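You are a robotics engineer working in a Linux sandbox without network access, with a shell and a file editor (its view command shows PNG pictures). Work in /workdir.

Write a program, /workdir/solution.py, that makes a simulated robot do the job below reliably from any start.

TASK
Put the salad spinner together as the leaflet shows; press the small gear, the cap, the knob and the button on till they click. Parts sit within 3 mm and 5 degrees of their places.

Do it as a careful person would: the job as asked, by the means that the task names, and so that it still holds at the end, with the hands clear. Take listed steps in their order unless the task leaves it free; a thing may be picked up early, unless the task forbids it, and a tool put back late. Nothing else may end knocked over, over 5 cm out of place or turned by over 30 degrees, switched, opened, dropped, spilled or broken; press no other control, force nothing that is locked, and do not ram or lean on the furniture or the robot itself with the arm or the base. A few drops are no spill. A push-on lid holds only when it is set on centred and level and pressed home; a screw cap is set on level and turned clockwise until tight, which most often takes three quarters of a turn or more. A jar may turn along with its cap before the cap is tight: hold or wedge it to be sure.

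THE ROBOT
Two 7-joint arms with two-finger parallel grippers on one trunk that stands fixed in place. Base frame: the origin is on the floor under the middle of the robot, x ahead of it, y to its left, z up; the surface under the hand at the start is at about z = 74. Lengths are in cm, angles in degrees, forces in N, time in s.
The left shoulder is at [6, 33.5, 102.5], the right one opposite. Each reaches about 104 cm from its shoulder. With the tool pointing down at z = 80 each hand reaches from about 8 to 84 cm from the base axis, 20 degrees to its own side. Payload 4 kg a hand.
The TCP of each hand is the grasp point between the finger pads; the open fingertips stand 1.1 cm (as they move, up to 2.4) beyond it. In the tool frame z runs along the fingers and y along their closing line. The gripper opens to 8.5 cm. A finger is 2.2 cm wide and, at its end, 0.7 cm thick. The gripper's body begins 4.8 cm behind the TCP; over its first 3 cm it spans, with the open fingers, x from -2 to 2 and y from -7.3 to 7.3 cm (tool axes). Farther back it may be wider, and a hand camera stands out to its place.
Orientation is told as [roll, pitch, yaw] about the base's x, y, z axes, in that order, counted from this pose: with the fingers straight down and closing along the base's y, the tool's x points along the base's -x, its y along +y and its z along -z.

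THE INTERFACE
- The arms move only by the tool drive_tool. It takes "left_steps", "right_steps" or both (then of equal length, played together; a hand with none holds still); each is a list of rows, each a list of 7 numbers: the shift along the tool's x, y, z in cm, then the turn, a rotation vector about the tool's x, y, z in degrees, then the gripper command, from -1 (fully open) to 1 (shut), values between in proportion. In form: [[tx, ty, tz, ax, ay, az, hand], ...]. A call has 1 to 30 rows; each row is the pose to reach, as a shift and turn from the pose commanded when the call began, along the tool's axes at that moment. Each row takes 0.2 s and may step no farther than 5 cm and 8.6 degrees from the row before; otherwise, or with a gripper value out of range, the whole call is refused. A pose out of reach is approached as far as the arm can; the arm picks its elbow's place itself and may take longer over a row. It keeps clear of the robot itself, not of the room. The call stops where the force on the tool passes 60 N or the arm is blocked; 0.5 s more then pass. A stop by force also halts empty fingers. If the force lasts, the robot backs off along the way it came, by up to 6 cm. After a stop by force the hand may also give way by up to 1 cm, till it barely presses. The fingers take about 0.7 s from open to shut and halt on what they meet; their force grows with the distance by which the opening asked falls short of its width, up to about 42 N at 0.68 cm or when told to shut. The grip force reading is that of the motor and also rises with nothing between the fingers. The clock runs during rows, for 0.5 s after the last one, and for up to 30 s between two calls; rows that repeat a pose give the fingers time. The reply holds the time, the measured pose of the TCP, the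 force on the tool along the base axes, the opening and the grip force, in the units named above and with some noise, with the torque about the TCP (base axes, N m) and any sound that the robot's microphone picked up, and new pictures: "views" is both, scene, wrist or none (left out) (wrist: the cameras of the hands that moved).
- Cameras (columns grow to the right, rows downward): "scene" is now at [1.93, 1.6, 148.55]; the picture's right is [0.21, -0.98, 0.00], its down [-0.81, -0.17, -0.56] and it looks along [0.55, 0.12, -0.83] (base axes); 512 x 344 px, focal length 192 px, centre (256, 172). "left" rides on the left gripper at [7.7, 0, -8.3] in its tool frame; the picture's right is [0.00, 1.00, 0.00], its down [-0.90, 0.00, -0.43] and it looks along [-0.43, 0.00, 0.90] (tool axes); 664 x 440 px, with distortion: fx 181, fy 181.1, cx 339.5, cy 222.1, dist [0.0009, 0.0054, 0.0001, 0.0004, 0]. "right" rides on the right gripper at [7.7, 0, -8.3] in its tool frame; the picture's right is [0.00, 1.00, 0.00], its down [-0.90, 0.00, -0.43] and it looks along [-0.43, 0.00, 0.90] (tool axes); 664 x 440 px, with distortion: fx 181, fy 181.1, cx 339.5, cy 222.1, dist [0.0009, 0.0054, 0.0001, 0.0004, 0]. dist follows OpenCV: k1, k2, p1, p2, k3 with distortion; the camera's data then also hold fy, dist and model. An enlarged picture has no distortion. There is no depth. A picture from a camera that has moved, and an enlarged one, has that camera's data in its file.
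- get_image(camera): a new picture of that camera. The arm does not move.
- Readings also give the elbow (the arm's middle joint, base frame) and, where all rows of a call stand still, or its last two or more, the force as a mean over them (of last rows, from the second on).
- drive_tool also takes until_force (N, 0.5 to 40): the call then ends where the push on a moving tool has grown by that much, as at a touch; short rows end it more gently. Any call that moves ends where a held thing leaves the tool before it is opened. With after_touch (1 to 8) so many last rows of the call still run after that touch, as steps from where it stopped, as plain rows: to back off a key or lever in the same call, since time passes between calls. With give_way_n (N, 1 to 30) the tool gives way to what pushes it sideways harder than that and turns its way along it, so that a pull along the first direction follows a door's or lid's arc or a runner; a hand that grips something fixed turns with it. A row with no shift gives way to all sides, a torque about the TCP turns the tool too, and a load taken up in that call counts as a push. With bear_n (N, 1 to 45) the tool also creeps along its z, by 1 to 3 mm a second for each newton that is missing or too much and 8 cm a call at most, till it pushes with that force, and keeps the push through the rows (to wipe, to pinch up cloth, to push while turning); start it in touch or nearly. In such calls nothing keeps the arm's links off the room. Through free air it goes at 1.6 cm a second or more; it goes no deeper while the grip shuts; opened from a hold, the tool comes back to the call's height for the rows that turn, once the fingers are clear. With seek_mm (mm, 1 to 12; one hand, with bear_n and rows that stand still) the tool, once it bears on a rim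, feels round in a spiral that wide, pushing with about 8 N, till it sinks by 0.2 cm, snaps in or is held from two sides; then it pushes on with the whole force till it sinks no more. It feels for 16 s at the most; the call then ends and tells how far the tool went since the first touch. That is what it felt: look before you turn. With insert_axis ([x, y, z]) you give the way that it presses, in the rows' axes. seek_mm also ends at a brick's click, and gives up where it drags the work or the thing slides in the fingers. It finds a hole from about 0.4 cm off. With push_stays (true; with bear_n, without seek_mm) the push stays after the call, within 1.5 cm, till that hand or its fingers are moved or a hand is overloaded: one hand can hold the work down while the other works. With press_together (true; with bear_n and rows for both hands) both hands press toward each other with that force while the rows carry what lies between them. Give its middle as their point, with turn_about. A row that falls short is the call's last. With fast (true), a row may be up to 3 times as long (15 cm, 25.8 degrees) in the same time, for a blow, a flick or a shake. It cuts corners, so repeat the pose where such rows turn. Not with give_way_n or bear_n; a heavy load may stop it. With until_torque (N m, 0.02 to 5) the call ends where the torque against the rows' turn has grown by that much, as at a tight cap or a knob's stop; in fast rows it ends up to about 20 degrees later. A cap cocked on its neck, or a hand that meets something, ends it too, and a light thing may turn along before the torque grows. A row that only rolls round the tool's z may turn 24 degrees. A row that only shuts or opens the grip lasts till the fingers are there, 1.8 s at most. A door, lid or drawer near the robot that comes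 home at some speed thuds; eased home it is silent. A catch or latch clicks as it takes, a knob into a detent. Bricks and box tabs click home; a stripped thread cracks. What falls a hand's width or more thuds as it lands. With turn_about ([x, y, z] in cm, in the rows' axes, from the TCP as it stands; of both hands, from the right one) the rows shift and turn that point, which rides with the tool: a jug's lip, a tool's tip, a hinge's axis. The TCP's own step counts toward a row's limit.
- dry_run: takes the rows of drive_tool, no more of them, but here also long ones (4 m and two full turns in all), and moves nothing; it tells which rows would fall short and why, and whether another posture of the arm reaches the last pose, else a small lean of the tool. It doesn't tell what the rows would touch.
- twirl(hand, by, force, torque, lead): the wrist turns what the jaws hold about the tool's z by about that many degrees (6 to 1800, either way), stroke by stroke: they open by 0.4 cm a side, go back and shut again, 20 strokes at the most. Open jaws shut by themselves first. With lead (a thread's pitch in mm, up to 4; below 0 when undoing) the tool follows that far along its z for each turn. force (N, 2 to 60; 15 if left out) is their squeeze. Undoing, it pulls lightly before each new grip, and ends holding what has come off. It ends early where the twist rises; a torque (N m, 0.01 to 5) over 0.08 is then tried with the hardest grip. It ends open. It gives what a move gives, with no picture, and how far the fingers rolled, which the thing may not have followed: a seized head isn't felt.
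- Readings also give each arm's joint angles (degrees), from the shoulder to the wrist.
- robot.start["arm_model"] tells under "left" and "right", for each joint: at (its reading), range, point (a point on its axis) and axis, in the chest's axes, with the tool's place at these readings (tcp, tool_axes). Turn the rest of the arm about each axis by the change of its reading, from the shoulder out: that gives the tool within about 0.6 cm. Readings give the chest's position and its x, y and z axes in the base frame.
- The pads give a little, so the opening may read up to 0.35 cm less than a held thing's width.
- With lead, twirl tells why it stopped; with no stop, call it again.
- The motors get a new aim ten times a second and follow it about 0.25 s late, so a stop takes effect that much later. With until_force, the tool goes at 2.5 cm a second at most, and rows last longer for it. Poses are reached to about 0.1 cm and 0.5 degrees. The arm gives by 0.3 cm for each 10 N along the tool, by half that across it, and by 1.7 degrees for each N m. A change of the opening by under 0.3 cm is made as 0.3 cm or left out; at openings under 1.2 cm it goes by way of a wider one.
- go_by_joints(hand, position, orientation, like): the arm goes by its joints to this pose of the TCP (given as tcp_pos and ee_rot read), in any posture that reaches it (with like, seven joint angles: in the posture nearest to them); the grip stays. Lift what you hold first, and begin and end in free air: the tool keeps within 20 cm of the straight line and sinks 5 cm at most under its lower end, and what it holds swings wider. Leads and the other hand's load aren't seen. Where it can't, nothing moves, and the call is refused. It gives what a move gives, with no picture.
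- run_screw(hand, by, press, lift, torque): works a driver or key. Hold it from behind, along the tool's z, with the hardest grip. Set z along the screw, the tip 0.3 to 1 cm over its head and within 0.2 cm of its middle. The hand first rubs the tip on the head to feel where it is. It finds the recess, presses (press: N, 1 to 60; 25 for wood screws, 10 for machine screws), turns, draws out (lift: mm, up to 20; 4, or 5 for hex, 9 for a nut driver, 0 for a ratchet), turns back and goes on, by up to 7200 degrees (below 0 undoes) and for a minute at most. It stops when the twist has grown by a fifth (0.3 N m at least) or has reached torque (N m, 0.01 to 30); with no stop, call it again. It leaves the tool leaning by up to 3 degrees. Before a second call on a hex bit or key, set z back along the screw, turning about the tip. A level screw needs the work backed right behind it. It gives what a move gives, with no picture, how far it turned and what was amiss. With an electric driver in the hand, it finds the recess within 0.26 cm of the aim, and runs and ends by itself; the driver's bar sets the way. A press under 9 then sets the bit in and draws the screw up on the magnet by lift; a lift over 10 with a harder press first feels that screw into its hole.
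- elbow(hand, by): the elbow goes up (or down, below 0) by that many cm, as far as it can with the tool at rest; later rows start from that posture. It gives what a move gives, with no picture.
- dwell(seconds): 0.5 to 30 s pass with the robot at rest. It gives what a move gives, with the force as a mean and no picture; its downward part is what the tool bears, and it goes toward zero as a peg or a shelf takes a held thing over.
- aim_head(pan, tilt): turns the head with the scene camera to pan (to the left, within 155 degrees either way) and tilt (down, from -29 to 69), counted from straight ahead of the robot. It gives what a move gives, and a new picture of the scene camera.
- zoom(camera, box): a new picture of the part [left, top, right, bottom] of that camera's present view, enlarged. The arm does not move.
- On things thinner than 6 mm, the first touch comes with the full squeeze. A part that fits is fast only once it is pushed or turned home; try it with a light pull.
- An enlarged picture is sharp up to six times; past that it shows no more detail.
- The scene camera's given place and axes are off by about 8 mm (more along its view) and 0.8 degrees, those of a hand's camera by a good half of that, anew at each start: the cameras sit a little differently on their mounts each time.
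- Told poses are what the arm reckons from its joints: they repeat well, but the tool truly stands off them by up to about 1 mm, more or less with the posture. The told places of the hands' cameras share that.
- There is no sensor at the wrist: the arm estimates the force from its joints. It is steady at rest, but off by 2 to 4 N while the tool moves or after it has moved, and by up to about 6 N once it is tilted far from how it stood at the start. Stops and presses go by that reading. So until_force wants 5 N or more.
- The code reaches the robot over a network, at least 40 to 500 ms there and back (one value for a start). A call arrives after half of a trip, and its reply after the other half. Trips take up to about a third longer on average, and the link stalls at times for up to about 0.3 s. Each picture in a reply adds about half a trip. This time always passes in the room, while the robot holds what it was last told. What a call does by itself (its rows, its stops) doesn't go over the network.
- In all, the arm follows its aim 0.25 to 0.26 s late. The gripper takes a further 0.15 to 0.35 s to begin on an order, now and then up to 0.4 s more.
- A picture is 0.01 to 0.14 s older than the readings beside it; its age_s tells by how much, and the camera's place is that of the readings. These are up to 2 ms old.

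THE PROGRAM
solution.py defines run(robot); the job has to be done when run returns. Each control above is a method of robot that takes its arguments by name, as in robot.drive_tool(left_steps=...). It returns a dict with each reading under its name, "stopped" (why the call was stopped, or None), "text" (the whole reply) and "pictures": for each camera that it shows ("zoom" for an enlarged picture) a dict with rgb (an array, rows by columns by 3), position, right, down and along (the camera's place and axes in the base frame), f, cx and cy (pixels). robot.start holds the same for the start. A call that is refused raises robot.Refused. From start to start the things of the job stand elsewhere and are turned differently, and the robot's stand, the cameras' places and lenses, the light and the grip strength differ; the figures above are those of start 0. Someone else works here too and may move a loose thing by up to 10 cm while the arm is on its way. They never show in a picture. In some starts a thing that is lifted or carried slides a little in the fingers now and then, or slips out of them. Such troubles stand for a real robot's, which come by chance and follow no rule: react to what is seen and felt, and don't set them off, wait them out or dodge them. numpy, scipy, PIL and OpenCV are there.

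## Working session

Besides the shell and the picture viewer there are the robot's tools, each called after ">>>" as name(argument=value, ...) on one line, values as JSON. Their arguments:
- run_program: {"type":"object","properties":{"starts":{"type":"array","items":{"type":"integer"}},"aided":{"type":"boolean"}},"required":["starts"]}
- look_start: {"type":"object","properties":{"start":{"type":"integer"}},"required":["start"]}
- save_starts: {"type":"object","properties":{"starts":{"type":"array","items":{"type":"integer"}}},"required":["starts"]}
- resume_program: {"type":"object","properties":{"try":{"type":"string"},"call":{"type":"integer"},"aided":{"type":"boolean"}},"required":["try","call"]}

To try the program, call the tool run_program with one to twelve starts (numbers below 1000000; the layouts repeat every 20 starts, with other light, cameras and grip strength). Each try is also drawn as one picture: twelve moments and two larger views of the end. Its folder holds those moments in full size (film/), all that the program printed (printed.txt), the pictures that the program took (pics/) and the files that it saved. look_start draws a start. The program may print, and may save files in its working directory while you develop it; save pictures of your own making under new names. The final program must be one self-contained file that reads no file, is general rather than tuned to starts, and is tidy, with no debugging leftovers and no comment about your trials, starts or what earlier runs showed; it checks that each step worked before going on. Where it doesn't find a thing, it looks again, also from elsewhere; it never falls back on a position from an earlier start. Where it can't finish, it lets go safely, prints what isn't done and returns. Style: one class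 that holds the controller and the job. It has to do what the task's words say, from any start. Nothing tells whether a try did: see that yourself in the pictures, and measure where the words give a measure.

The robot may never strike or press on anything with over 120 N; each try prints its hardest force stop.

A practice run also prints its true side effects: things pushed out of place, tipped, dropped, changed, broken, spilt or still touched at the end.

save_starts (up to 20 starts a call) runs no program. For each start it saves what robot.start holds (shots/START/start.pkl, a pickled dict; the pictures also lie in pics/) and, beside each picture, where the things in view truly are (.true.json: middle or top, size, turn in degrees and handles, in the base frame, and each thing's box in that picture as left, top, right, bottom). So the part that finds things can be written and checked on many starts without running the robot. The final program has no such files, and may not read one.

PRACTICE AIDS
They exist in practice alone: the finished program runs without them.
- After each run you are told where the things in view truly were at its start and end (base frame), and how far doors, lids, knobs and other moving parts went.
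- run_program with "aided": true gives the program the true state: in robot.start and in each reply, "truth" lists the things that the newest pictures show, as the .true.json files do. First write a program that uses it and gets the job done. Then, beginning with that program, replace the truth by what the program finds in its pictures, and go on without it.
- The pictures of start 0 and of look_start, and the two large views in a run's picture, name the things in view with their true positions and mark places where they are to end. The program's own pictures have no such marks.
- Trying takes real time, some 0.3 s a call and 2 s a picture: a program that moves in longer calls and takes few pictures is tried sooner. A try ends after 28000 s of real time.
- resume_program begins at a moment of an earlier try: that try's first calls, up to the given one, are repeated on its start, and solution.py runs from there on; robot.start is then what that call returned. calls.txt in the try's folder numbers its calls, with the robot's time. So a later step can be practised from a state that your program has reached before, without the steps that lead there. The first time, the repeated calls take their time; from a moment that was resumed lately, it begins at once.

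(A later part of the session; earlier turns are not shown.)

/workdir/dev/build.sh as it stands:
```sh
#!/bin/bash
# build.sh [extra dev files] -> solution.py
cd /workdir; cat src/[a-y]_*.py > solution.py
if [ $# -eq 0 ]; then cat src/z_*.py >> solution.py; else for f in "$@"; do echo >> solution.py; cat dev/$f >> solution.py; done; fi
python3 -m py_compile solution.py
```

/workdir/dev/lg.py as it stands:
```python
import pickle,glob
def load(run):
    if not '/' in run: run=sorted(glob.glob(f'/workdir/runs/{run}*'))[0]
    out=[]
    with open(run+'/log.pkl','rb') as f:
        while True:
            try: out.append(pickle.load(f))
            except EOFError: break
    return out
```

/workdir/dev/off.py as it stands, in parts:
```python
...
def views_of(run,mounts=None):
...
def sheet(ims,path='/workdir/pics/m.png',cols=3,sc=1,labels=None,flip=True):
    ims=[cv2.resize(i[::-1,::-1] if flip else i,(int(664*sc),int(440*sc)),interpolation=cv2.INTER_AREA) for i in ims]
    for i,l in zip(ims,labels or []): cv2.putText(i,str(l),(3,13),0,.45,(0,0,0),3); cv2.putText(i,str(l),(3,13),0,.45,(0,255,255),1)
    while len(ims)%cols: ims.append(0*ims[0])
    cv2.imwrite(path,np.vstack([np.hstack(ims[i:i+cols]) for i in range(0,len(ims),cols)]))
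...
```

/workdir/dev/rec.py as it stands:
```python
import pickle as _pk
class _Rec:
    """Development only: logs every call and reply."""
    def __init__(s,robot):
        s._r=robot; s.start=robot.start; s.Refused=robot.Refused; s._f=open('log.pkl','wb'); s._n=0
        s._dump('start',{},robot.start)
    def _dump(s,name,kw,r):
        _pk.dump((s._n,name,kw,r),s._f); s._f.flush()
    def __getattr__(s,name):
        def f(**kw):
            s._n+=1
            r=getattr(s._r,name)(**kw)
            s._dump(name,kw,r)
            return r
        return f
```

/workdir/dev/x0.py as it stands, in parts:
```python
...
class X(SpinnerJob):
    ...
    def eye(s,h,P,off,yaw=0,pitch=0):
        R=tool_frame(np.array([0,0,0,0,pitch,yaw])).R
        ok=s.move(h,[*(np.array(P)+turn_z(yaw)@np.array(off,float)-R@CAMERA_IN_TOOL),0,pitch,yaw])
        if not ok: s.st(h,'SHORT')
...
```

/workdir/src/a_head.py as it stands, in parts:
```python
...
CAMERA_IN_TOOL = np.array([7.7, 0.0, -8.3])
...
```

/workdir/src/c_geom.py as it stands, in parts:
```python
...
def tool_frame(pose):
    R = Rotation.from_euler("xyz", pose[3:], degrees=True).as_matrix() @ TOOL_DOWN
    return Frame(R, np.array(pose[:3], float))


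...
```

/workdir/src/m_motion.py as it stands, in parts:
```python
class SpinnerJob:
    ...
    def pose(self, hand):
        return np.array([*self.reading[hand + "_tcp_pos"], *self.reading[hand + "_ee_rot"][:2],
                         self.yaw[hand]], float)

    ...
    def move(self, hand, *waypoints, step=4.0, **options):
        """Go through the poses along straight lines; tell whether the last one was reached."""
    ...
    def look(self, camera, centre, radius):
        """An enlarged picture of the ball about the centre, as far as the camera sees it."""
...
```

View /workdir/pics/m.png

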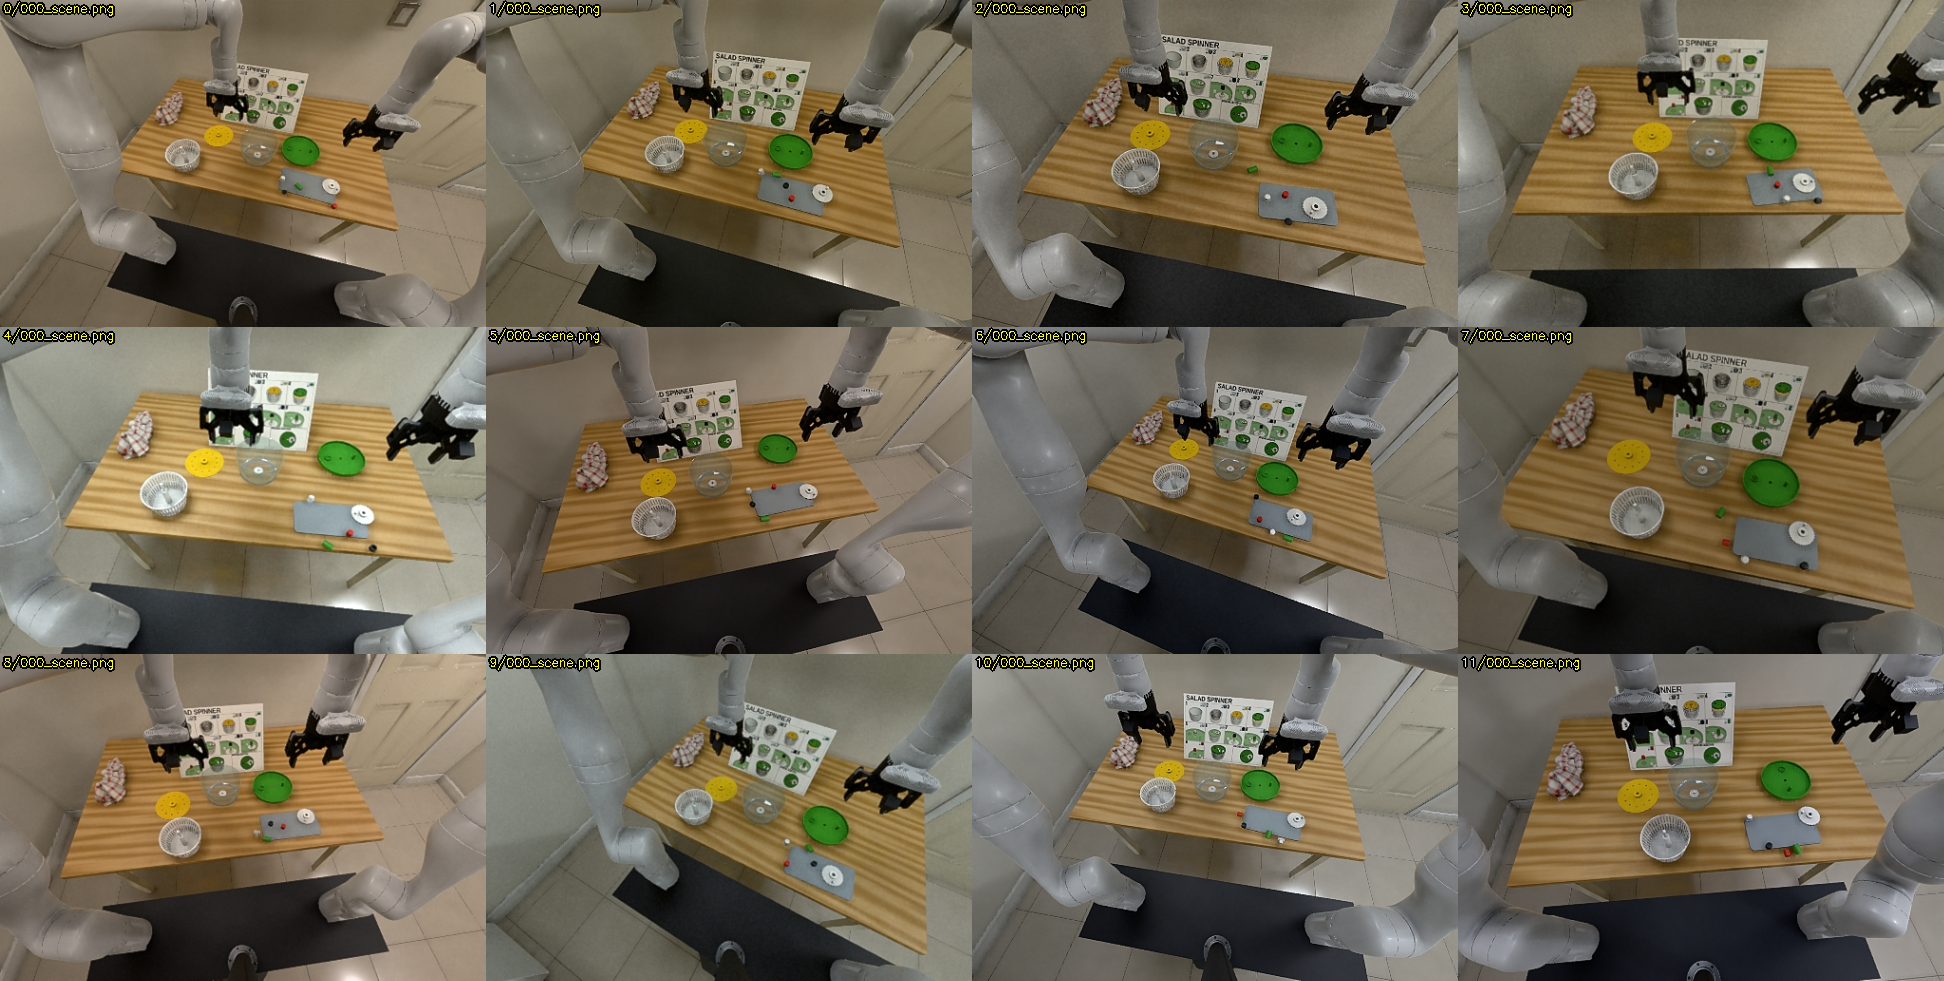

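```bash
cd /workdir/dev; python3 - <<'E'
from off import *
st=pickle.load(open('/workdir/shots/0/start.pkl','rb'))
m=st['arm_model']['right']
for k,v in m.items():
    if isinstance(v,list) and isinstance(v[0],dict):
        for j in v: print(j)
    else: print(k,v)
M={'right':np.r_[np.radians([.18,.33,.39]),.346,.253,-.224]}
V=views_of('008',M)
ns=[6,8,19,26,82,84,106,172,174,186,228,251]
print(sorted(V))
sheet([(255*(V[n].rgb[...,::-1]/255)**.7).astype(np.uint8) for n in ns],cols=3,labels=ns,sc=.95)
E
```

```text
at [-38.11, 35.99, -79.02, 89.61, 35.54, 83.94, 137.36]
range [[-175.0, 175.0], [-126.0, 126.0], [-175.0, 175.0], [2.0, 145.0], [-175.0, 175.0], [-117.0, 117.0], [-175.0, 175.0]]
point [[6.0, -33.0, -12.84], [5.67, -33.42, 0.0], [15.0, -41.56, 17.02], [24.41, -48.78, 34.41], [39.3, -34.31, 32.56], [47.03, -27.15, 31.43], [47.02, -27.16, 14.69]]
axis [[0.0, 0.0, 1.0], [0.6172, 0.7868, 0.0], [-0.4624, 0.3627, -0.8091], [-0.5074, 0.6402, 0.5769], [-0.7303, -0.6748, 0.1065], [-0.6787, 0.7344, -0.0013], [-0.0002, 0.0016, 1.0]]
slides [False, False, False, False, False, False, False]
tcp [47.02, -27.18, 0.48]
tool_axes [[-1.0, -0.0017, -0.0002], [-0.0017, 1.0, -0.0016], [0.0002, -0.0016, -1.0]]
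[6, 8, 19, 26, 44, 49, 51, 62, 66, 73, 78, 80, 82, 84, 97, 106, 124, 129, 131, 142, 149, 167, 172, 174, 186, 194, 208, 210, 221, 228, 246, 251]
```

View /workdir/pics/m.png

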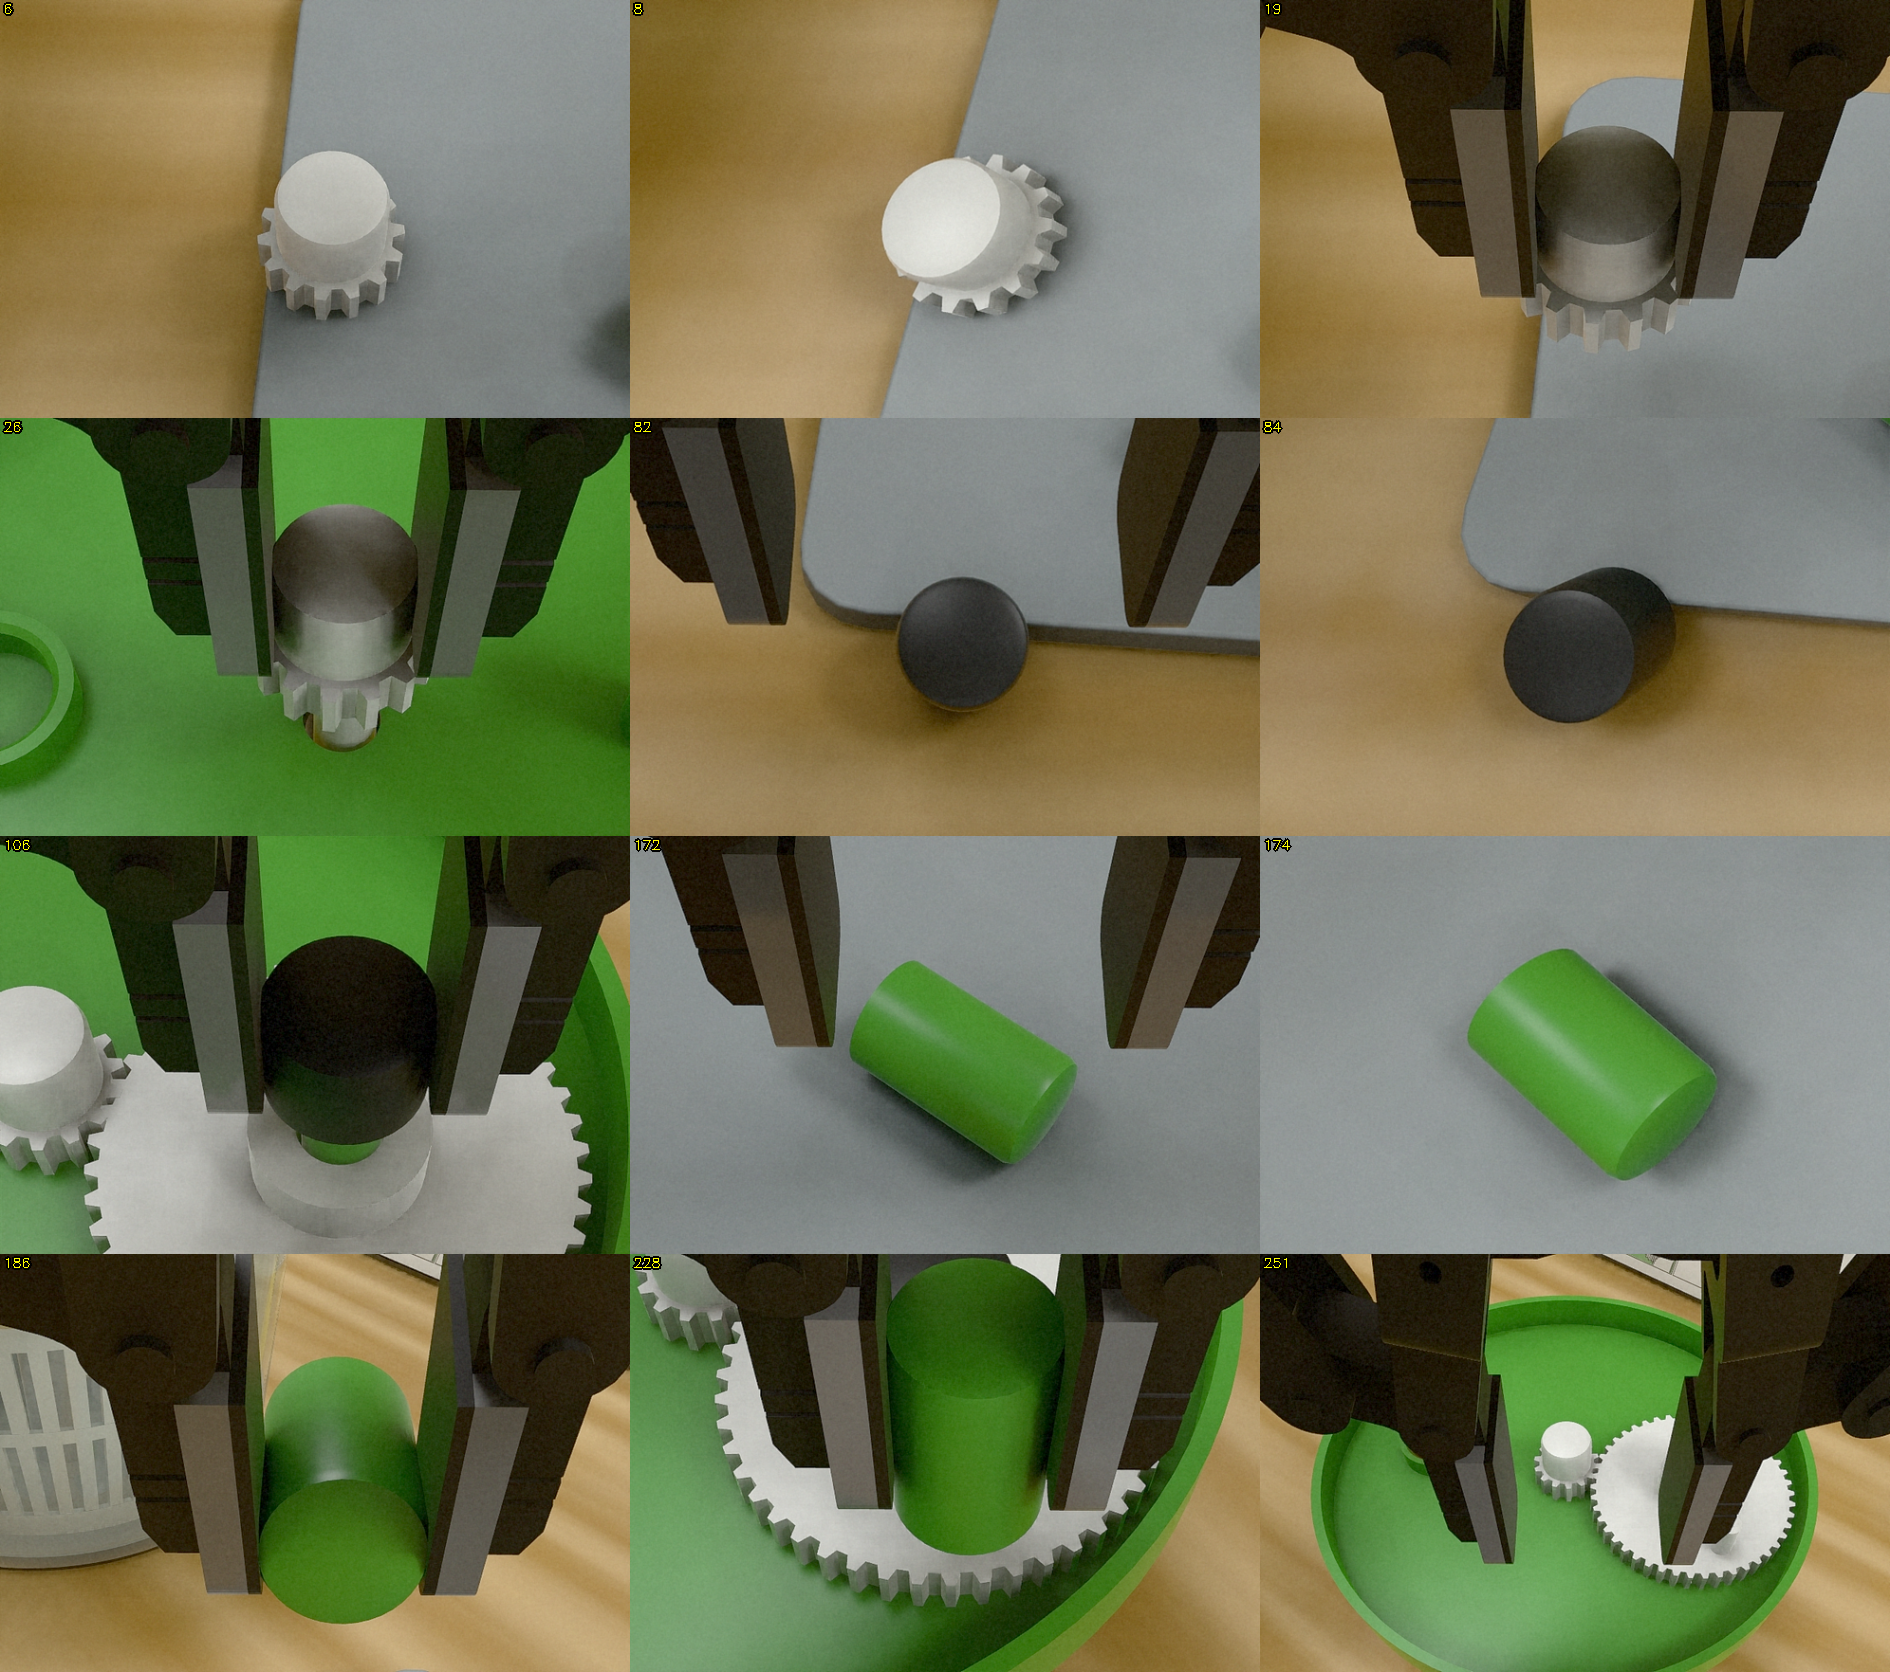

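```bash
cd /workdir/dev; cat > xd.py <<'E'
def run(robot):
    s=X(_Rec(robot)); c=lambda n:np.array(s.T[n]['centre'])
    s.move('left',[32,48,105,0,0,0]); s.move('right',[32,-48,105,0,0,0])
    s.robot.aim_head(pan=0,tilt=56)
    r=s.robot.get_image(camera='scene') if 0 else None
    p=s.robot.zoom(camera='scene',box=[106,60,406,262])
    for t in p['truth']: s.T[t['name']]=t
    s.robot.zoom(camera='scene',box=[230,110,380,211])
    g=c('spinner lid'); g[2]=74; h='right'
    for yaw,off in ((0,(-12,0,26)),(0,(-8,8,26)),(-90,(-7,-3,26)),(-180,(-3,0,26))):
        s.eye(h,g,off,yaw); s.look(h,g,12)
    s.move(h,[*s.pose(h)[:3],0,0,0])
    b=c('prep board'); s.eye(h,b,(-10,0,30)); s.robot.zoom(camera=h,box=[150,80,514,321])
    for n in ('small gear','large gear','gear cap','crank knob','brake button'):
        for off in ((-9,11,15),(-9,-11,15)):
            P=c(n); off=np.array(off,float)
            if np.linalg.norm((P+off+[7.7,0,0]-c('spinner bowl'))[:2])<20: off[2]=22
            R=tool_frame(np.zeros(6)).R; g=np.r_[P+off-R@CAMERA_IN_TOOL,0,0,0]; q=s.pose(h); z=max(g[2],q[2])
            s.move(h,np.r_[q[:2],z,0,0,0],np.r_[g[:2],z,0,0,0],g)
            r=s.look(h,P+np.random.randn(3)*.4,5.5 if n=='large gear' else 3.5)
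E
./build.sh rec.py x0.py xd.py
```

```text
(no output)
```

>>> run_program(starts=[24,27,28,30,31,33,34,36], aided=true)

```text
start 24: the program ran to its end; ended at 67 s after 37 calls; force stops 0; side effects: none; picture: runs/009_start24/film.png
truly, at the start (base frame, cm): spinner bowl middle [63.8, -0.5, 79.3], turned -78.0 degrees; spinner basket middle [46.1, 31.1, 79.7], turned 15.0 degrees; basket cover middle [66.6, 22.0, 74.7], turned -89.0 degrees; spinner lid middle [73.6, -34.2, 75.9], turned -85.0 degrees; large gear middle [47.0, -37.9, 75.8], turned 94.0 degrees; small gear middle [51.8, -20.4, 75.4], turned -112.0 degrees; gear cap middle [34.9, -39.1, 74.7], turned 73.0 degrees; crank knob middle [34.4, -24.6, 75.0], turned 146.0 degrees; brake button middle [39.0, -32.0, 75.8], turned 35.0 degrees; prep board middle [44.5, -26.5, 74.3], turned -90.0 degrees
truly, at the end (base frame, cm): spinner bowl middle [63.8, -0.5, 79.3], turned -78.0 degrees; spinner basket middle [46.1, 31.1, 79.7], turned 15.0 degrees; basket cover middle [66.6, 22.0, 74.7], turned -89.0 degrees; spinner lid middle [73.6, -34.2, 75.9], turned -85.0 degrees; large gear middle [47.0, -37.9, 75.8], turned 94.0 degrees; small gear middle [51.8, -20.4, 75.4], turned -112.0 degrees; gear cap middle [34.9, -39.1, 74.7], turned 73.0 degrees; crank knob middle [34.4, -24.6, 75.0], turned 146.0 degrees; brake button middle [39.0, -32.0, 75.8], turned 35.0 degrees; prep board middle [44.5, -26.5, 74.3], turned -90.0 degrees

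start 27: the program ran to its end; ended at 57 s after 37 calls; force stops 0; side effects: none; picture: runs/009_start27/film.png
truly, at the start (base frame, cm): spinner bowl middle [50.8, 10.3, 79.3], turned 175.0 degrees; spinner basket middle [28.4, 25.4, 79.7], turned -109.0 degrees; basket cover middle [51.8, 38.2, 74.7], turned -85.0 degrees; spinner lid middle [50.2, -13.6, 75.9], turned -94.0 degrees; large gear middle [33.6, -24.0, 75.8], turned -14.0 degrees; small gear middle [22.2, -7.9, 75.4], turned -34.0 degrees; gear cap middle [23.7, -24.7, 75.4], turned 104.0 degrees; crank knob middle [35.6, 1.3, 75.0], turned -110.0 degrees; brake button middle [26.1, -1.7, 75.0], turned 179.0 degrees; spinner leaflet middle [72.9, 3.7, 87.3], turned -91.0 degrees; prep board middle [29.5, -16.5, 74.3], turned -90.0 degrees
truly, at the end (base frame, cm): spinner bowl middle [50.8, 10.3, 79.3], turned 175.0 degrees; spinner basket middle [30.1, 21.2, 79.7], turned -120.0 degrees; basket cover middle [51.8, 38.2, 74.7], turned -85.0 degrees; spinner lid middle [50.2, -13.6, 75.9], turned -94.0 degrees; large gear middle [33.6, -24.0, 75.8], turned -14.0 degrees; small gear middle [22.2, -7.9, 75.4], turned -34.0 degrees; gear cap middle [23.7, -24.7, 75.4], turned 104.0 degrees; crank knob middle [35.6, 1.3, 75.0], turned -110.0 degrees; brake button middle [26.1, -1.7, 75.0], turned 179.0 degrees; prep board middle [29.5, -16.5, 74.3], turned -90.0 degrees; checked tea towel middle [61.7, 63.5, 76.4], its own corners [[65.3, 58.5, 74.1], [49.6, 65.3, 74.1], [54.2, 56.8, 74.1], [80.3, 70.0, 74.1]], 17% lying open

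start 28: the program ran to its end; ended at 47 s after 36 calls; force stops 0; side effects: none; picture: runs/009_start28/film.png
truly, at the start (base frame, cm): spinner bowl middle [60.0, 1.2, 79.3], turned -102.0 degrees; spinner basket middle [36.5, 18.4, 79.7], turned 111.0 degrees; basket cover middle [56.6, 24.3, 74.7], turned -93.0 degrees; spinner lid middle [60.6, -22.9, 75.9], turned -88.0 degrees; large gear middle [42.4, -34.1, 75.8], turned 150.0 degrees; small gear middle [37.2, -11.3, 75.1], turned 136.0 degrees; gear cap middle [40.7, -18.1, 75.4], turned 29.0 degrees; crank knob middle [33.6, -15.0, 75.7], turned -21.0 degrees; brake button middle [38.4, -23.0, 75.8], turned -63.0 degrees; prep board middle [39.6, -26.5, 74.3], turned -90.0 degrees; spinner leaflet middle [82.5, 0.0, 87.3], turned -90.0 degrees
truly, at the end (base frame, cm): spinner bowl middle [60.0, 1.2, 79.3], turned -102.0 degrees; spinner basket middle [36.5, 18.4, 79.7], turned 111.0 degrees; basket cover middle [56.6, 24.3, 74.7], turned -93.0 degrees; spinner lid middle [60.6, -22.9, 75.9], turned -88.0 degrees; large gear middle [42.4, -34.1, 75.8], turned 150.0 degrees; small gear middle [37.2, -11.3, 75.1], turned 136.0 degrees; gear cap middle [40.7, -18.1, 75.4], turned 29.0 degrees; crank knob middle [33.6, -15.0, 75.7], turned -21.0 degrees; brake button middle [38.4, -23.0, 75.8], turned -63.0 degrees; prep board middle [39.6, -26.5, 74.3], turned -90.0 degrees
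10 SHORT [ 59.41 -17.55  91.7    0.3    0.   -26.2 ] F [0.0, -1.0, 0.5] w 8.52 0.0 []
12 SHORT [ 59.31 -17.56  91.71   0.4    0.   -26.1 ] F [0.2, -0.2, -0.3] w 8.52 0.0 []

start 30: the program ran to its end; ended at 57 s after 37 calls; force stops 0; side effects: none; picture: runs/009_start30/film.png
truly, at the start (base frame, cm): spinner bowl middle [58.7, 12.2, 79.3], turned -93.0 degrees; spinner basket middle [48.3, 34.6, 79.7], turned 84.0 degrees; basket cover middle [67.3, 36.6, 74.7], turned -84.0 degrees; spinner lid middle [64.5, -10.8, 75.9], turned -84.0 degrees; large gear middle [47.0, -27.4, 75.8], turned -64.0 degrees; small gear middle [36.0, -20.6, 75.1], turned 53.0 degrees; gear cap middle [40.8, -4.8, 75.4], turned 116.0 degrees; crank knob middle [38.0, -15.4, 75.5], turned 172.0 degrees; brake button middle [46.3, -2.4, 75.0], turned -8.0 degrees; prep board middle [44.9, -17.0, 74.3], turned -97.0 degrees
truly, at the end (base frame, cm): spinner bowl middle [58.7, 12.2, 79.3], turned -93.0 degrees; spinner basket middle [48.3, 34.6, 79.7], turned 84.0 degrees; basket cover middle [67.3, 36.6, 74.7], turned -84.0 degrees; spinner lid middle [64.5, -10.8, 75.9], turned -84.0 degrees; large gear middle [47.0, -27.4, 75.8], turned -64.0 degrees; small gear middle [36.0, -20.6, 75.1], turned 53.0 degrees; gear cap middle [40.8, -4.8, 75.4], turned 116.0 degrees; crank knob middle [38.0, -15.4, 75.5], turned 172.0 degrees; brake button middle [46.3, -2.4, 75.0], turned -8.0 degrees; prep board middle [44.9, -17.0, 74.3], turned -97.0 degrees

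start 31: the program ran to its end; ended at 44 s after 36 calls; force stops 0; side effects: none; picture: runs/009_start31/film.png
truly, at the start (base frame, cm): spinner bowl middle [53.6, -1.5, 79.3], turned -175.0 degrees; spinner basket middle [33.2, 8.7, 79.7], turned -170.0 degrees; basket cover middle [55.0, 20.1, 74.7], turned -93.0 degrees; spinner lid middle [56.8, -37.7, 75.9], turned -179.0 degrees; large gear middle [40.1, -42.0, 75.8], turned 67.0 degrees; small gear middle [40.8, -20.3, 75.7], turned 36.0 degrees; gear cap middle [29.7, -25.0, 75.4], turned -120.0 degrees; crank knob middle [27.9, -34.1, 75.4], turned 133.0 degrees; brake button middle [26.8, -30.6, 75.0], turned -87.0 degrees; prep board middle [35.5, -31.2, 74.3], turned -88.0 degrees; spinner leaflet middle [76.9, 2.6, 87.3], turned -91.0 degrees
truly, at the end (base frame, cm): spinner bowl middle [53.6, -1.5, 79.3], turned -175.0 degrees; spinner basket middle [33.2, 8.7, 79.7], turned -170.0 degrees; basket cover middle [55.0, 20.1, 74.7], turned -93.0 degrees; spinner lid middle [56.8, -37.7, 75.9], turned -179.0 degrees; large gear middle [40.1, -42.0, 75.8], turned 67.0 degrees; small gear middle [40.8, -20.3, 75.7], turned 36.0 degrees; gear cap middle [29.7, -25.0, 75.4], turned -120.0 degrees; crank knob middle [27.9, -34.1, 75.4], turned 133.0 degrees; brake button middle [26.8, -30.6, 75.0], turned -87.0 degrees; prep board middle [35.5, -31.2, 74.3], turned -88.0 degrees
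10 SHORT [ 54.69 -35.28  91.63   0.    -0.2  -57.1 ] F [0.8, 0.1, -0.1] w 8.52 0.1 []
12 SHORT [ 54.6  -35.38  91.63   0.2   -0.2  -57.  ] F [1.4, 0.7, -1.6] w 8.52 0.0 []

start 33: the program ran to its end; ended at 58 s after 37 calls; force stops 0; side effects: none; picture: runs/009_start33/film.png
truly, at the start (base frame, cm): spinner bowl middle [51.6, 22.4, 79.3], turned 3.0 degrees; spinner basket middle [32.6, 46.1, 79.7], turned 52.0 degrees; basket cover middle [53.7, 45.8, 74.7], turned -176.0 degrees; spinner lid middle [59.9, -17.9, 75.9], turned -64.0 degrees; large gear middle [35.7, -24.5, 75.8], turned -111.0 degrees; small gear middle [37.5, -2.8, 75.7], turned -94.0 degrees; gear cap middle [28.6, -2.6, 75.4], turned 46.0 degrees; crank knob middle [37.0, -9.3, 76.4], turned -94.0 degrees; brake button middle [28.8, -6.7, 75.8], turned -76.0 degrees; prep board middle [33.9, -11.6, 74.3], turned -94.0 degrees; spinner leaflet middle [75.5, 20.0, 87.3], turned -88.0 degrees
truly, at the end (base frame, cm): spinner bowl middle [51.6, 22.4, 79.3], turned 3.0 degrees; spinner basket middle [32.6, 46.1, 79.7], turned 52.0 degrees; basket cover middle [53.7, 45.8, 74.7], turned -176.0 degrees; spinner lid middle [59.9, -17.9, 75.9], turned -64.0 degrees; large gear middle [35.7, -24.5, 75.8], turned -111.0 degrees; small gear middle [37.5, -2.8, 75.7], turned -94.0 degrees; gear cap middle [28.6, -2.6, 75.4], turned 46.0 degrees; crank knob middle [37.0, -9.3, 76.4], turned -94.0 degrees; brake button middle [28.8, -6.7, 75.8], turned -76.0 degrees; prep board middle [33.9, -11.6, 74.3], turned -94.0 degrees

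start 34: the program ran to its end; ended at 62 s after 37 calls; force stops 0; side effects: none; picture: runs/009_start34/film.png
truly, at the start (base frame, cm): spinner bowl middle [48.1, 5.6, 79.3], turned -105.0 degrees; spinner basket middle [37.3, 33.8, 79.7], turned 122.0 degrees; basket cover middle [62.0, 35.0, 74.7], turned 110.0 degrees; spinner lid middle [55.2, -19.0, 75.9], turned -92.0 degrees; large gear middle [33.1, -29.6, 75.8], turned -46.0 degrees; small gear middle [40.7, -15.1, 75.7], turned 146.0 degrees; gear cap middle [31.1, -7.9, 75.1], turned -1.0 degrees; crank knob middle [37.5, -9.9, 75.7], turned -167.0 degrees; brake button middle [26.0, -15.0, 75.0], turned 82.0 degrees; prep board middle [34.5, -21.5, 74.3], turned -90.0 degrees; spinner leaflet middle [77.8, 1.8, 87.3], turned -89.0 degrees
truly, at the end (base frame, cm): spinner bowl middle [48.1, 5.6, 79.3], turned -105.0 degrees; spinner basket middle [37.3, 33.8, 79.7], turned 122.0 degrees; basket cover middle [62.0, 35.0, 74.7], turned 110.0 degrees; spinner lid middle [55.2, -19.0, 75.9], turned -92.0 degrees; large gear middle [33.1, -29.6, 75.8], turned -46.0 degrees; small gear middle [40.7, -15.1, 75.7], turned 146.0 degrees; gear cap middle [31.1, -7.9, 75.1], turned -1.0 degrees; crank knob middle [37.5, -9.9, 75.7], turned -167.0 degrees; brake button middle [26.0, -15.0, 75.0], turned 82.0 degrees; prep board middle [34.5, -21.5, 74.3], turned -90.0 degrees

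start 36: the program ran to its end; ended at 56 s after 37 calls; force stops 0; side effects: none; picture: runs/009_start36/film.png
truly, at the start (base frame, cm): spinner bowl middle [46.4, 15.7, 79.3], turned -61.0 degrees; spinner basket middle [28.8, 44.8, 79.7], turned 136.0 degrees; basket cover middle [50.6, 38.8, 74.7], turned -84.0 degrees; spinner lid middle [49.3, -10.2, 75.9], turned -93.0 degrees; large gear middle [32.9, -23.3, 75.8], turned -72.0 degrees; small gear middle [34.8, -3.3, 75.7], turned 100.0 degrees; gear cap middle [27.2, 1.9, 75.1], turned -177.0 degrees; crank knob middle [38.1, -7.0, 75.0], turned 23.0 degrees; brake button middle [20.9, -6.5, 75.0], turned -92.0 degrees; spinner leaflet middle [72.5, 15.0, 87.3], turned -90.0 degrees; prep board middle [29.5, -11.5, 74.3], turned -90.0 degrees
truly, at the end (base frame, cm): spinner bowl middle [46.4, 15.7, 79.3], turned -61.0 degrees; spinner basket middle [28.8, 44.8, 79.7], turned 136.0 degrees; basket cover middle [50.6, 38.8, 74.7], turned -84.0 degrees; spinner lid middle [49.3, -10.2, 75.9], turned -93.0 degrees; large gear middle [32.9, -23.3, 75.8], turned -72.0 degrees; small gear middle [34.8, -3.3, 75.7], turned 100.0 degrees; gear cap middle [27.2, 1.9, 75.1], turned -177.0 degrees; crank knob middle [38.1, -7.0, 75.0], turned 23.0 degrees; brake button middle [20.9, -6.5, 75.0], turned -92.0 degrees; prep board middle [29.5, -11.5, 74.3], turned -90.0 degrees
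```

```bash
ls /workdir/runs
```

```text
002_start0
003_start0
004_start0
005_start0
006_start0
007_start0
008_start0
009_start24
009_start27
009_start28
009_start30
009_start31
009_start33
009_start34
009_start36
```

```bash
cd /workdir/dev; python3 - <<'E'
from off import *
for i in range(20):
    st=pickle.load(open(f'/workdir/shots/{i}/start.pkl','rb'))
    print(i,*[f"{np.round(st[h+'_tcp_pos']).astype(int)} {np.round(st[h+'_ee_rot']).astype(int)} {np.round(st[h+'_joint angles']).astype(int)}" for h in ('left','right')])
for r in ('009_start28','009_start24'):
  L=load(r)
  for n,name,kw,x in L[:14]:
    if name=='drive_tool': print(n,x['right_tcp_pos'],x['right_ee_rot'][2],x['right_joint angles'],x['right_elbow'],[l for l in x['text'].split('\n') if 'allow' in l or 'reach' in l])
E
```

```text
0 [ 51  19 103] [0 0 0] [ -3  27 -32  80  14  78 150] [ 47 -27 103] [0 0 0] [-38  36 -79  90  36  84 137]
1 [ 49  24 104] [0 0 0] [-16  22 -40  85  14  78 155] [ 43 -15 106] [0 0 0] [ -3  19 -40  85  12  80 142]
2 [ 48  25 102] [0 0 0] [-34  37 -76  88  36  83 136] [ 49 -23 103] [0 0 0] [-22  28 -55  84  23  80 146]
3 [ 54   7 103] [0 0 0] [ 14  36 -29  62  16  85 141] [ 48 -47 106] [0 0 0] [  16   23   52   83  -18   83 -144]
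4 [ 45   7 108] [0 0 0] [ 21  24 -20  73   8  85 140] [ 42 -34 109] [0 0 0] [118 -38  77  92  37  96 140]
5 [ 45  10 105] [0 0 0] [ 12  23 -29  81  11  79 139] [ 41 -36 108] [0 0 0] [113 -37  75  96  36  94 142]
6 [ 49  24 103] [0 0 0] [-15  23 -39  86  14  77 155] [ 44 -12 110] [0 0 0] [  6  20 -33  76  10  87 142]
7 [ 43  16 108] [0 0 0] [ -4  17 -39  84  11  83 145] [ 42 -19 109] [0 0 0] [-16  15 -48  87  11  83 147]
8 [ 45  10 108] [0 0 0] [ 13  21 -25  77   9  84 142] [ 39 -24 111] [0 0 0] [-47  22 -87  89  22  90 140]
9 [ 47  27 102] [0 0 0] [-25  22 -47  91  17  74 156] [ 43 -15 106] [0 0 0] [ -5  19 -42  86  13  80 142]
10 [ 47  28 110] [0 0 0] [-35  24 -66  80  22  90 152] [ 45 -11 109] [0 0 0] [  8  21 -32  76  11  86 140]
11 [ 45   8 108] [0 0 0] [ 19  23 -21  74   8  85 141] [ 42 -40 110] [0 0 0] [  52   17   84   91  -17   87 -148]
12 [ 49  24 106] [0 0 0] [ -7  20 -28  81   9  81 159] [ 43 -16 111] [0 0 0] [ -7  18 -46  78  13  89 143]
13 [ 46  29 110] [0 0 0] [-39  23 -67  82  21  89 154] [ 54  -8 102] [0 0 0] [ 14  35 -27  66  15  82 142]
14 [ 44  14 105] [0 0 0] [ -4  21 -43  85  14  79 140] [ 48 -25 102] [0 0 0] [-32  33 -70  88  31  80 140]
15 [ 51  18 102] [0 0 0] [ -6  29 -38  79  18  78 147] [ 46 -28 102] [0 0 0] [-40  33 -76  92  33  81 141]
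16 [ 49  39 103] [0 0 0] [  17   20   35   88  -12   76 -161] [ 44 -12 104] [0 0 0] [  2  23 -39  85  14  78 138]
17 [ 40  23 110] [0 0 0] [-11   8 -32  90   4  84 159] [ 44 -12 104] [0 0 0] [  3  23 -39  84  14  79 138]
18 [ 48  25 108] [0 0 0] [ -6  18 -24  80   7  83 162] [ 44 -12 110] [0 0 0] [  9  20 -29  75  10  87 142]
19 [ 50  21 102] [0 0 0] [-17  30 -53  83  24  78 144] [ 43 -17 108] [0 0 0] [ -6  16 -40  86  10  82 146]
1 [50.74, -36.43, 104.22] 0.1 [37.8, 30.6, 69.8, 84.5, -28.6, 84.7, -147.9] [23.9, -20.3, 138.39] ["left joints allow a turn about the tool's z of: [40.0, -360.0]"]
2 [31.98, -47.94, 105.02] 0.1 [70.8, 7.7, 112.1, 107.9, -7.5, 75.1, -136.5] [9.4, -27.62, 144.11] ["right joints allow a turn about the tool's z of: [100.0, -320.0]"]
6 [56.33, -23.08, 91.55] 0.0 [44.3, 45.1, 61.3, 85.4, -40.2, 73.7, -158.6] [28.21, -12.5, 131.79] ["right joints allow a turn about the tool's z of: [30.0, -360.0]"]
8 [60.31, -14.8, 91.81] 0.1 [45.5, 51.1, 59.1, 70.5, -42.4, 80.4, -170.4] [29.8, -10.01, 128.48] ["right joints allow a turn about the tool's z of: [10.0, -360.0]"]
10 [59.41, -17.55, 91.7] -26.2 [47.7, 80.5, 115.9, 75.7, -86.9, 117.2, -175.3] [35.13, -3.2, 108.81] ['right hand out of reach, approached as far as the arm can: row 5 (row 5: joint 6, 7 at its end (1 is at the shoulder); short by 0.7 cm and 9.0 degrees)', "right joints allow a turn about the tool's z of: [0.0, -350.0]"]
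12 [59.31, -17.56, 91.71] -26.1 [47.8, 80.5, 115.8, 76.0, -86.8, 117.2, -175.1] [35.0, -3.09, 108.92] ['right hand out of reach, approached as far as the arm can: row 1 (row 1: joint 6, 7 at its end (1 is at the shoulder); short by 0.3 cm and 7.0 degrees)', "right joints allow a turn about the tool's z of: [0.0, -350.0]"]
1 [44.58, -31.1, 107.0] 0.0 [-49.0, 34.3, -88.0, 88.7, 34.2, 89.9, 141.3] [20.29, -51.19, 137.6] ["left joints allow a turn about the tool's z of: [40.0, -360.0]"]
2 [31.94, -48.05, 104.96] 0.0 [-93.2, 41.9, -111.2, 104.9, 38.5, 92.3, 157.6] [3.09, -60.59, 134.21] ["right joints allow a turn about the tool's z of: [360.0, -40.0]"]
6 [69.25, -34.35, 91.75] 0.0 [-21.3, 64.2, -68.6, 50.0, 57.0, 91.5, 155.8] [40.71, -47.59, 121.31] ["right joints allow a turn about the tool's z of: [360.0, -20.0]"]
8 [73.33, -26.15, 91.61] -0.1 [-6.1, 68.4, -64.5, 30.9, 57.6, 96.6, 158.2] [44.61, -38.0, 118.5] ["right joints allow a turn about the tool's z of: [340.0, -20.0]"]
10 [70.64, -34.8, 91.65] -90.0 [-18.0, 62.3, -57.2, 45.0, 48.1, 89.3, 71.5] [41.0, -45.21, 122.51] ["right joints allow a turn about the tool's z of: [270.0, -110.0]"]
12 [68.92, -34.15, 91.7] -180.0 [-16.4, 56.2, -43.1, 51.4, 34.8, 82.8, -16.1] [39.09, -43.51, 126.29] ["right joints allow a turn about the tool's z of: [180.0, -200.0]"]
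```

```bash
cd /workdir/dev; python3 - <<'E'
from off import *
import glob
ims=[];lab=[]
for r in sorted(glob.glob('/workdir/runs/009_*')):
    L=load(r); Z=[(n,x['pictures']['zoom']['rgb']) for n,name,kw,x in L if name=='zoom']
    ims.append(Z[0][1][...,::-1]); lab.append(r[-2:])
    if r[-2:] in('24','27','31','36'): ims.append(Z[6][1][::-1,::-1,::-1]); lab.append(r[-2:])
sheet(ims,cols=3,labels=lab,flip=False,sc=.95)
E
```

```text
(no output)
```

View /workdir/pics/m.png

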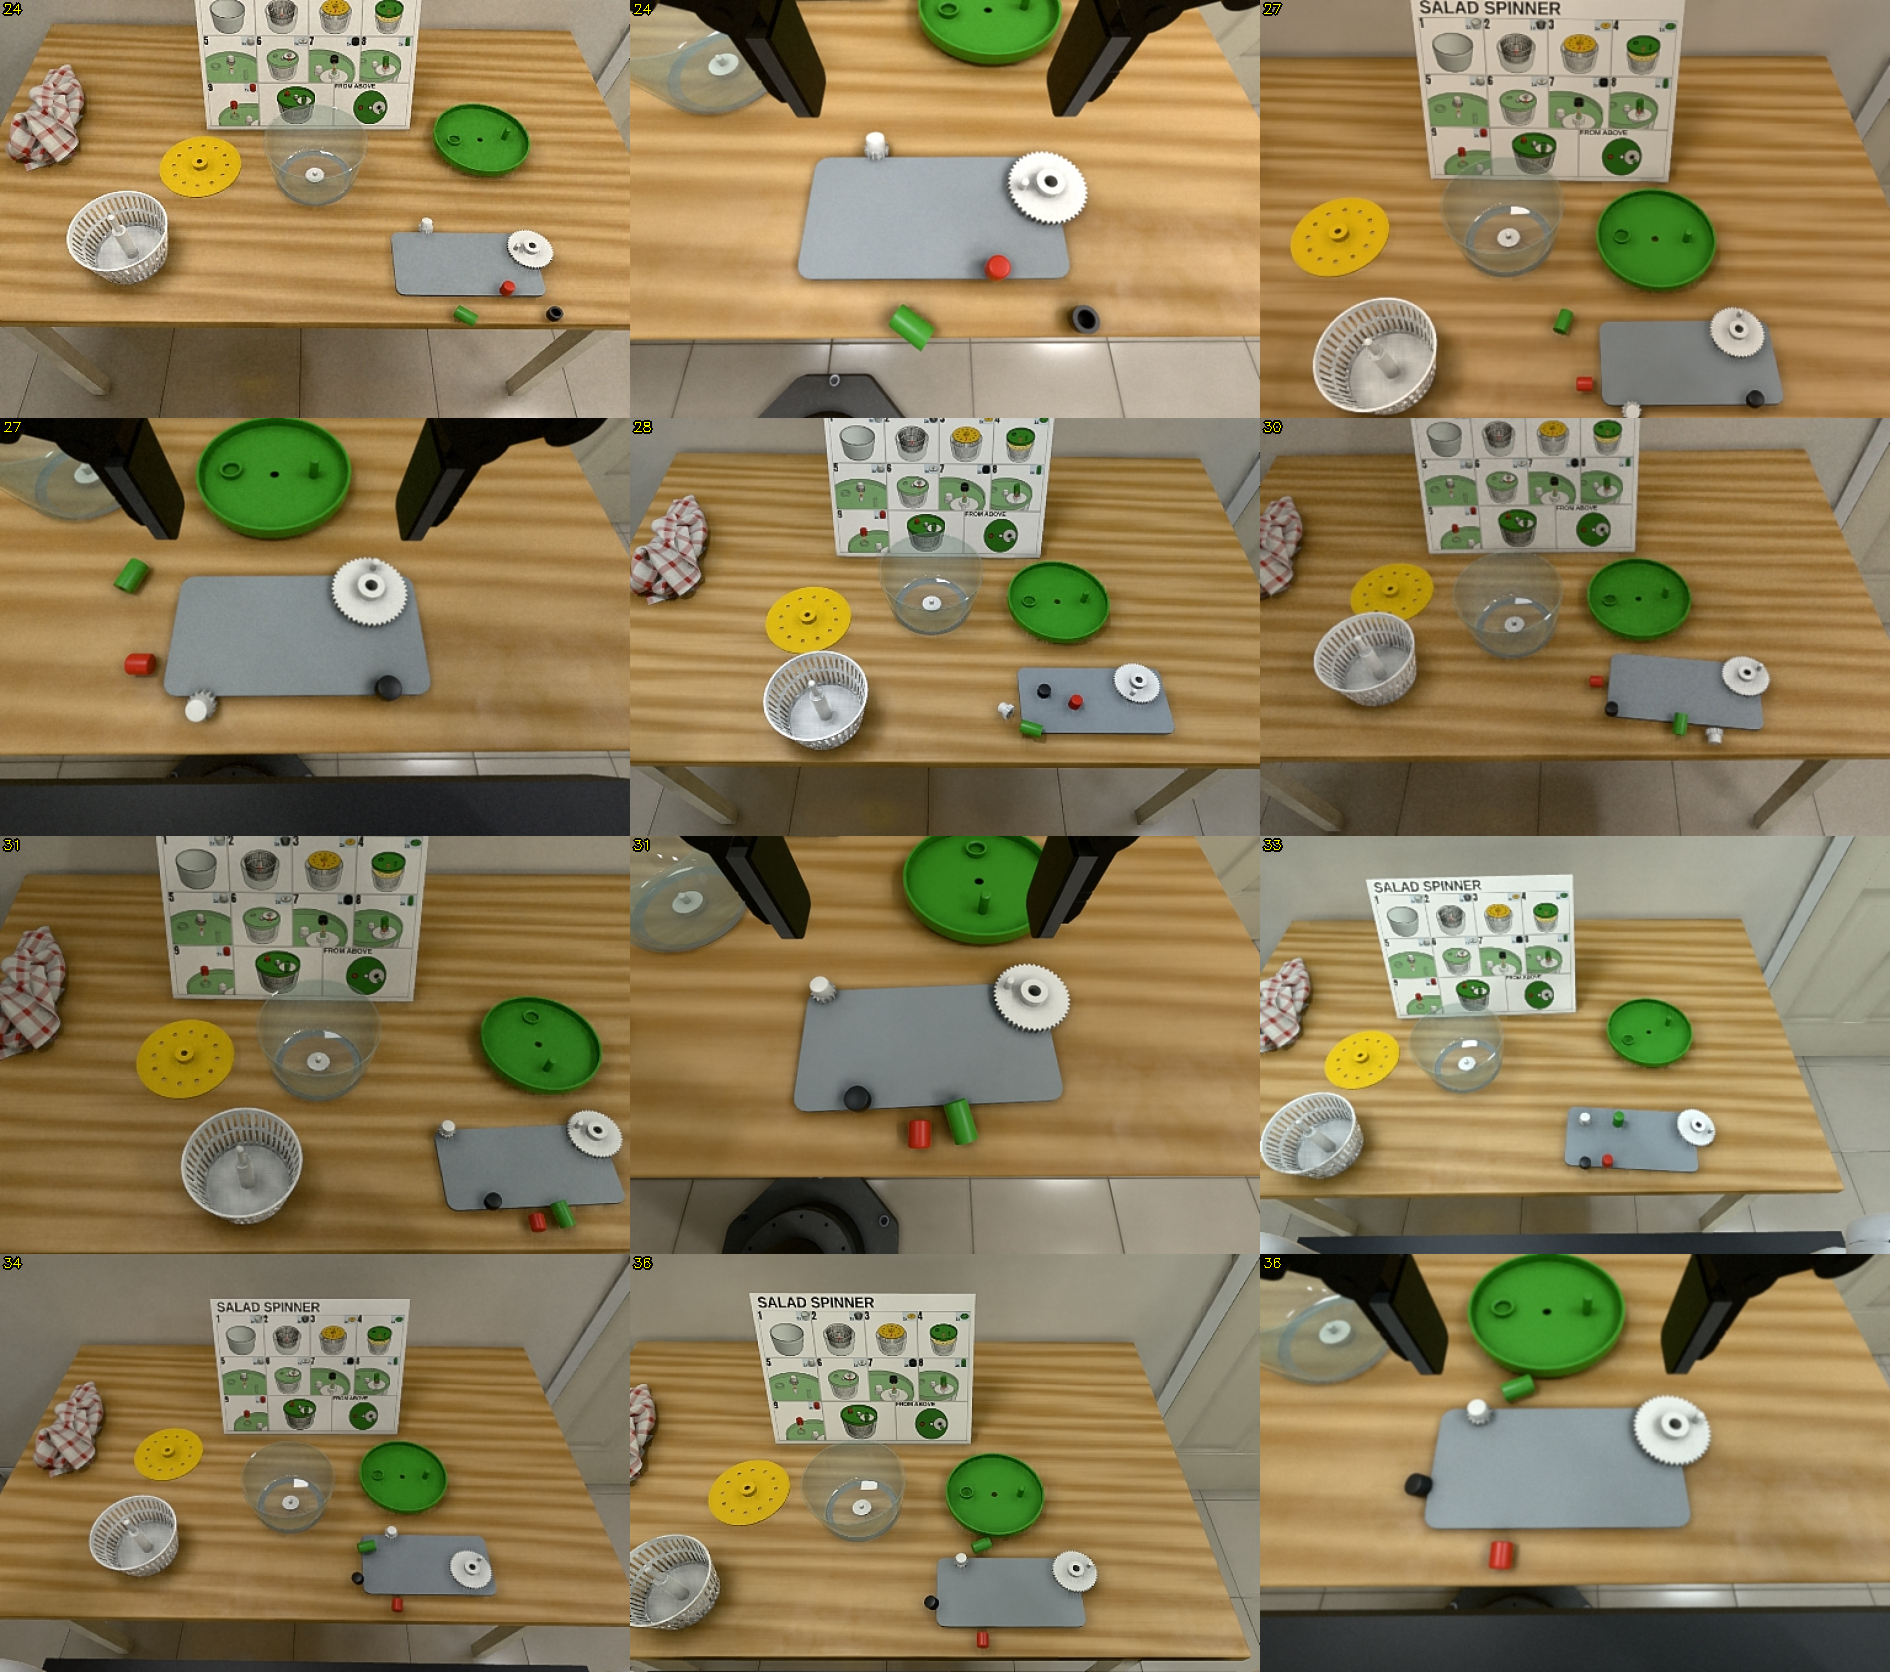

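```bash
cd /workdir/dev; python3 - <<'E'
from off import *
import glob
rows=[]
for r in sorted(glob.glob('/workdir/runs/009_*')):
    L=load(r); Z=[x['pictures']['zoom']['rgb'] for n,name,kw,x in L if name=='zoom'][7:]
    row=[cv2.resize((255*(z[::-1,::-1,::-1][70:370,182:482]/255)**.7).astype(np.uint8),(236,236),interpolation=cv2.INTER_AREA) for z in Z[:2]+Z[4:]]
    cv2.putText(row[0],r[-2:],(3,13),0,.5,(0,255,255),1)
    rows.append(np.hstack(row))
cv2.imwrite('/workdir/pics/m.png',np.vstack(rows))
E
```

```text
(no output)
```

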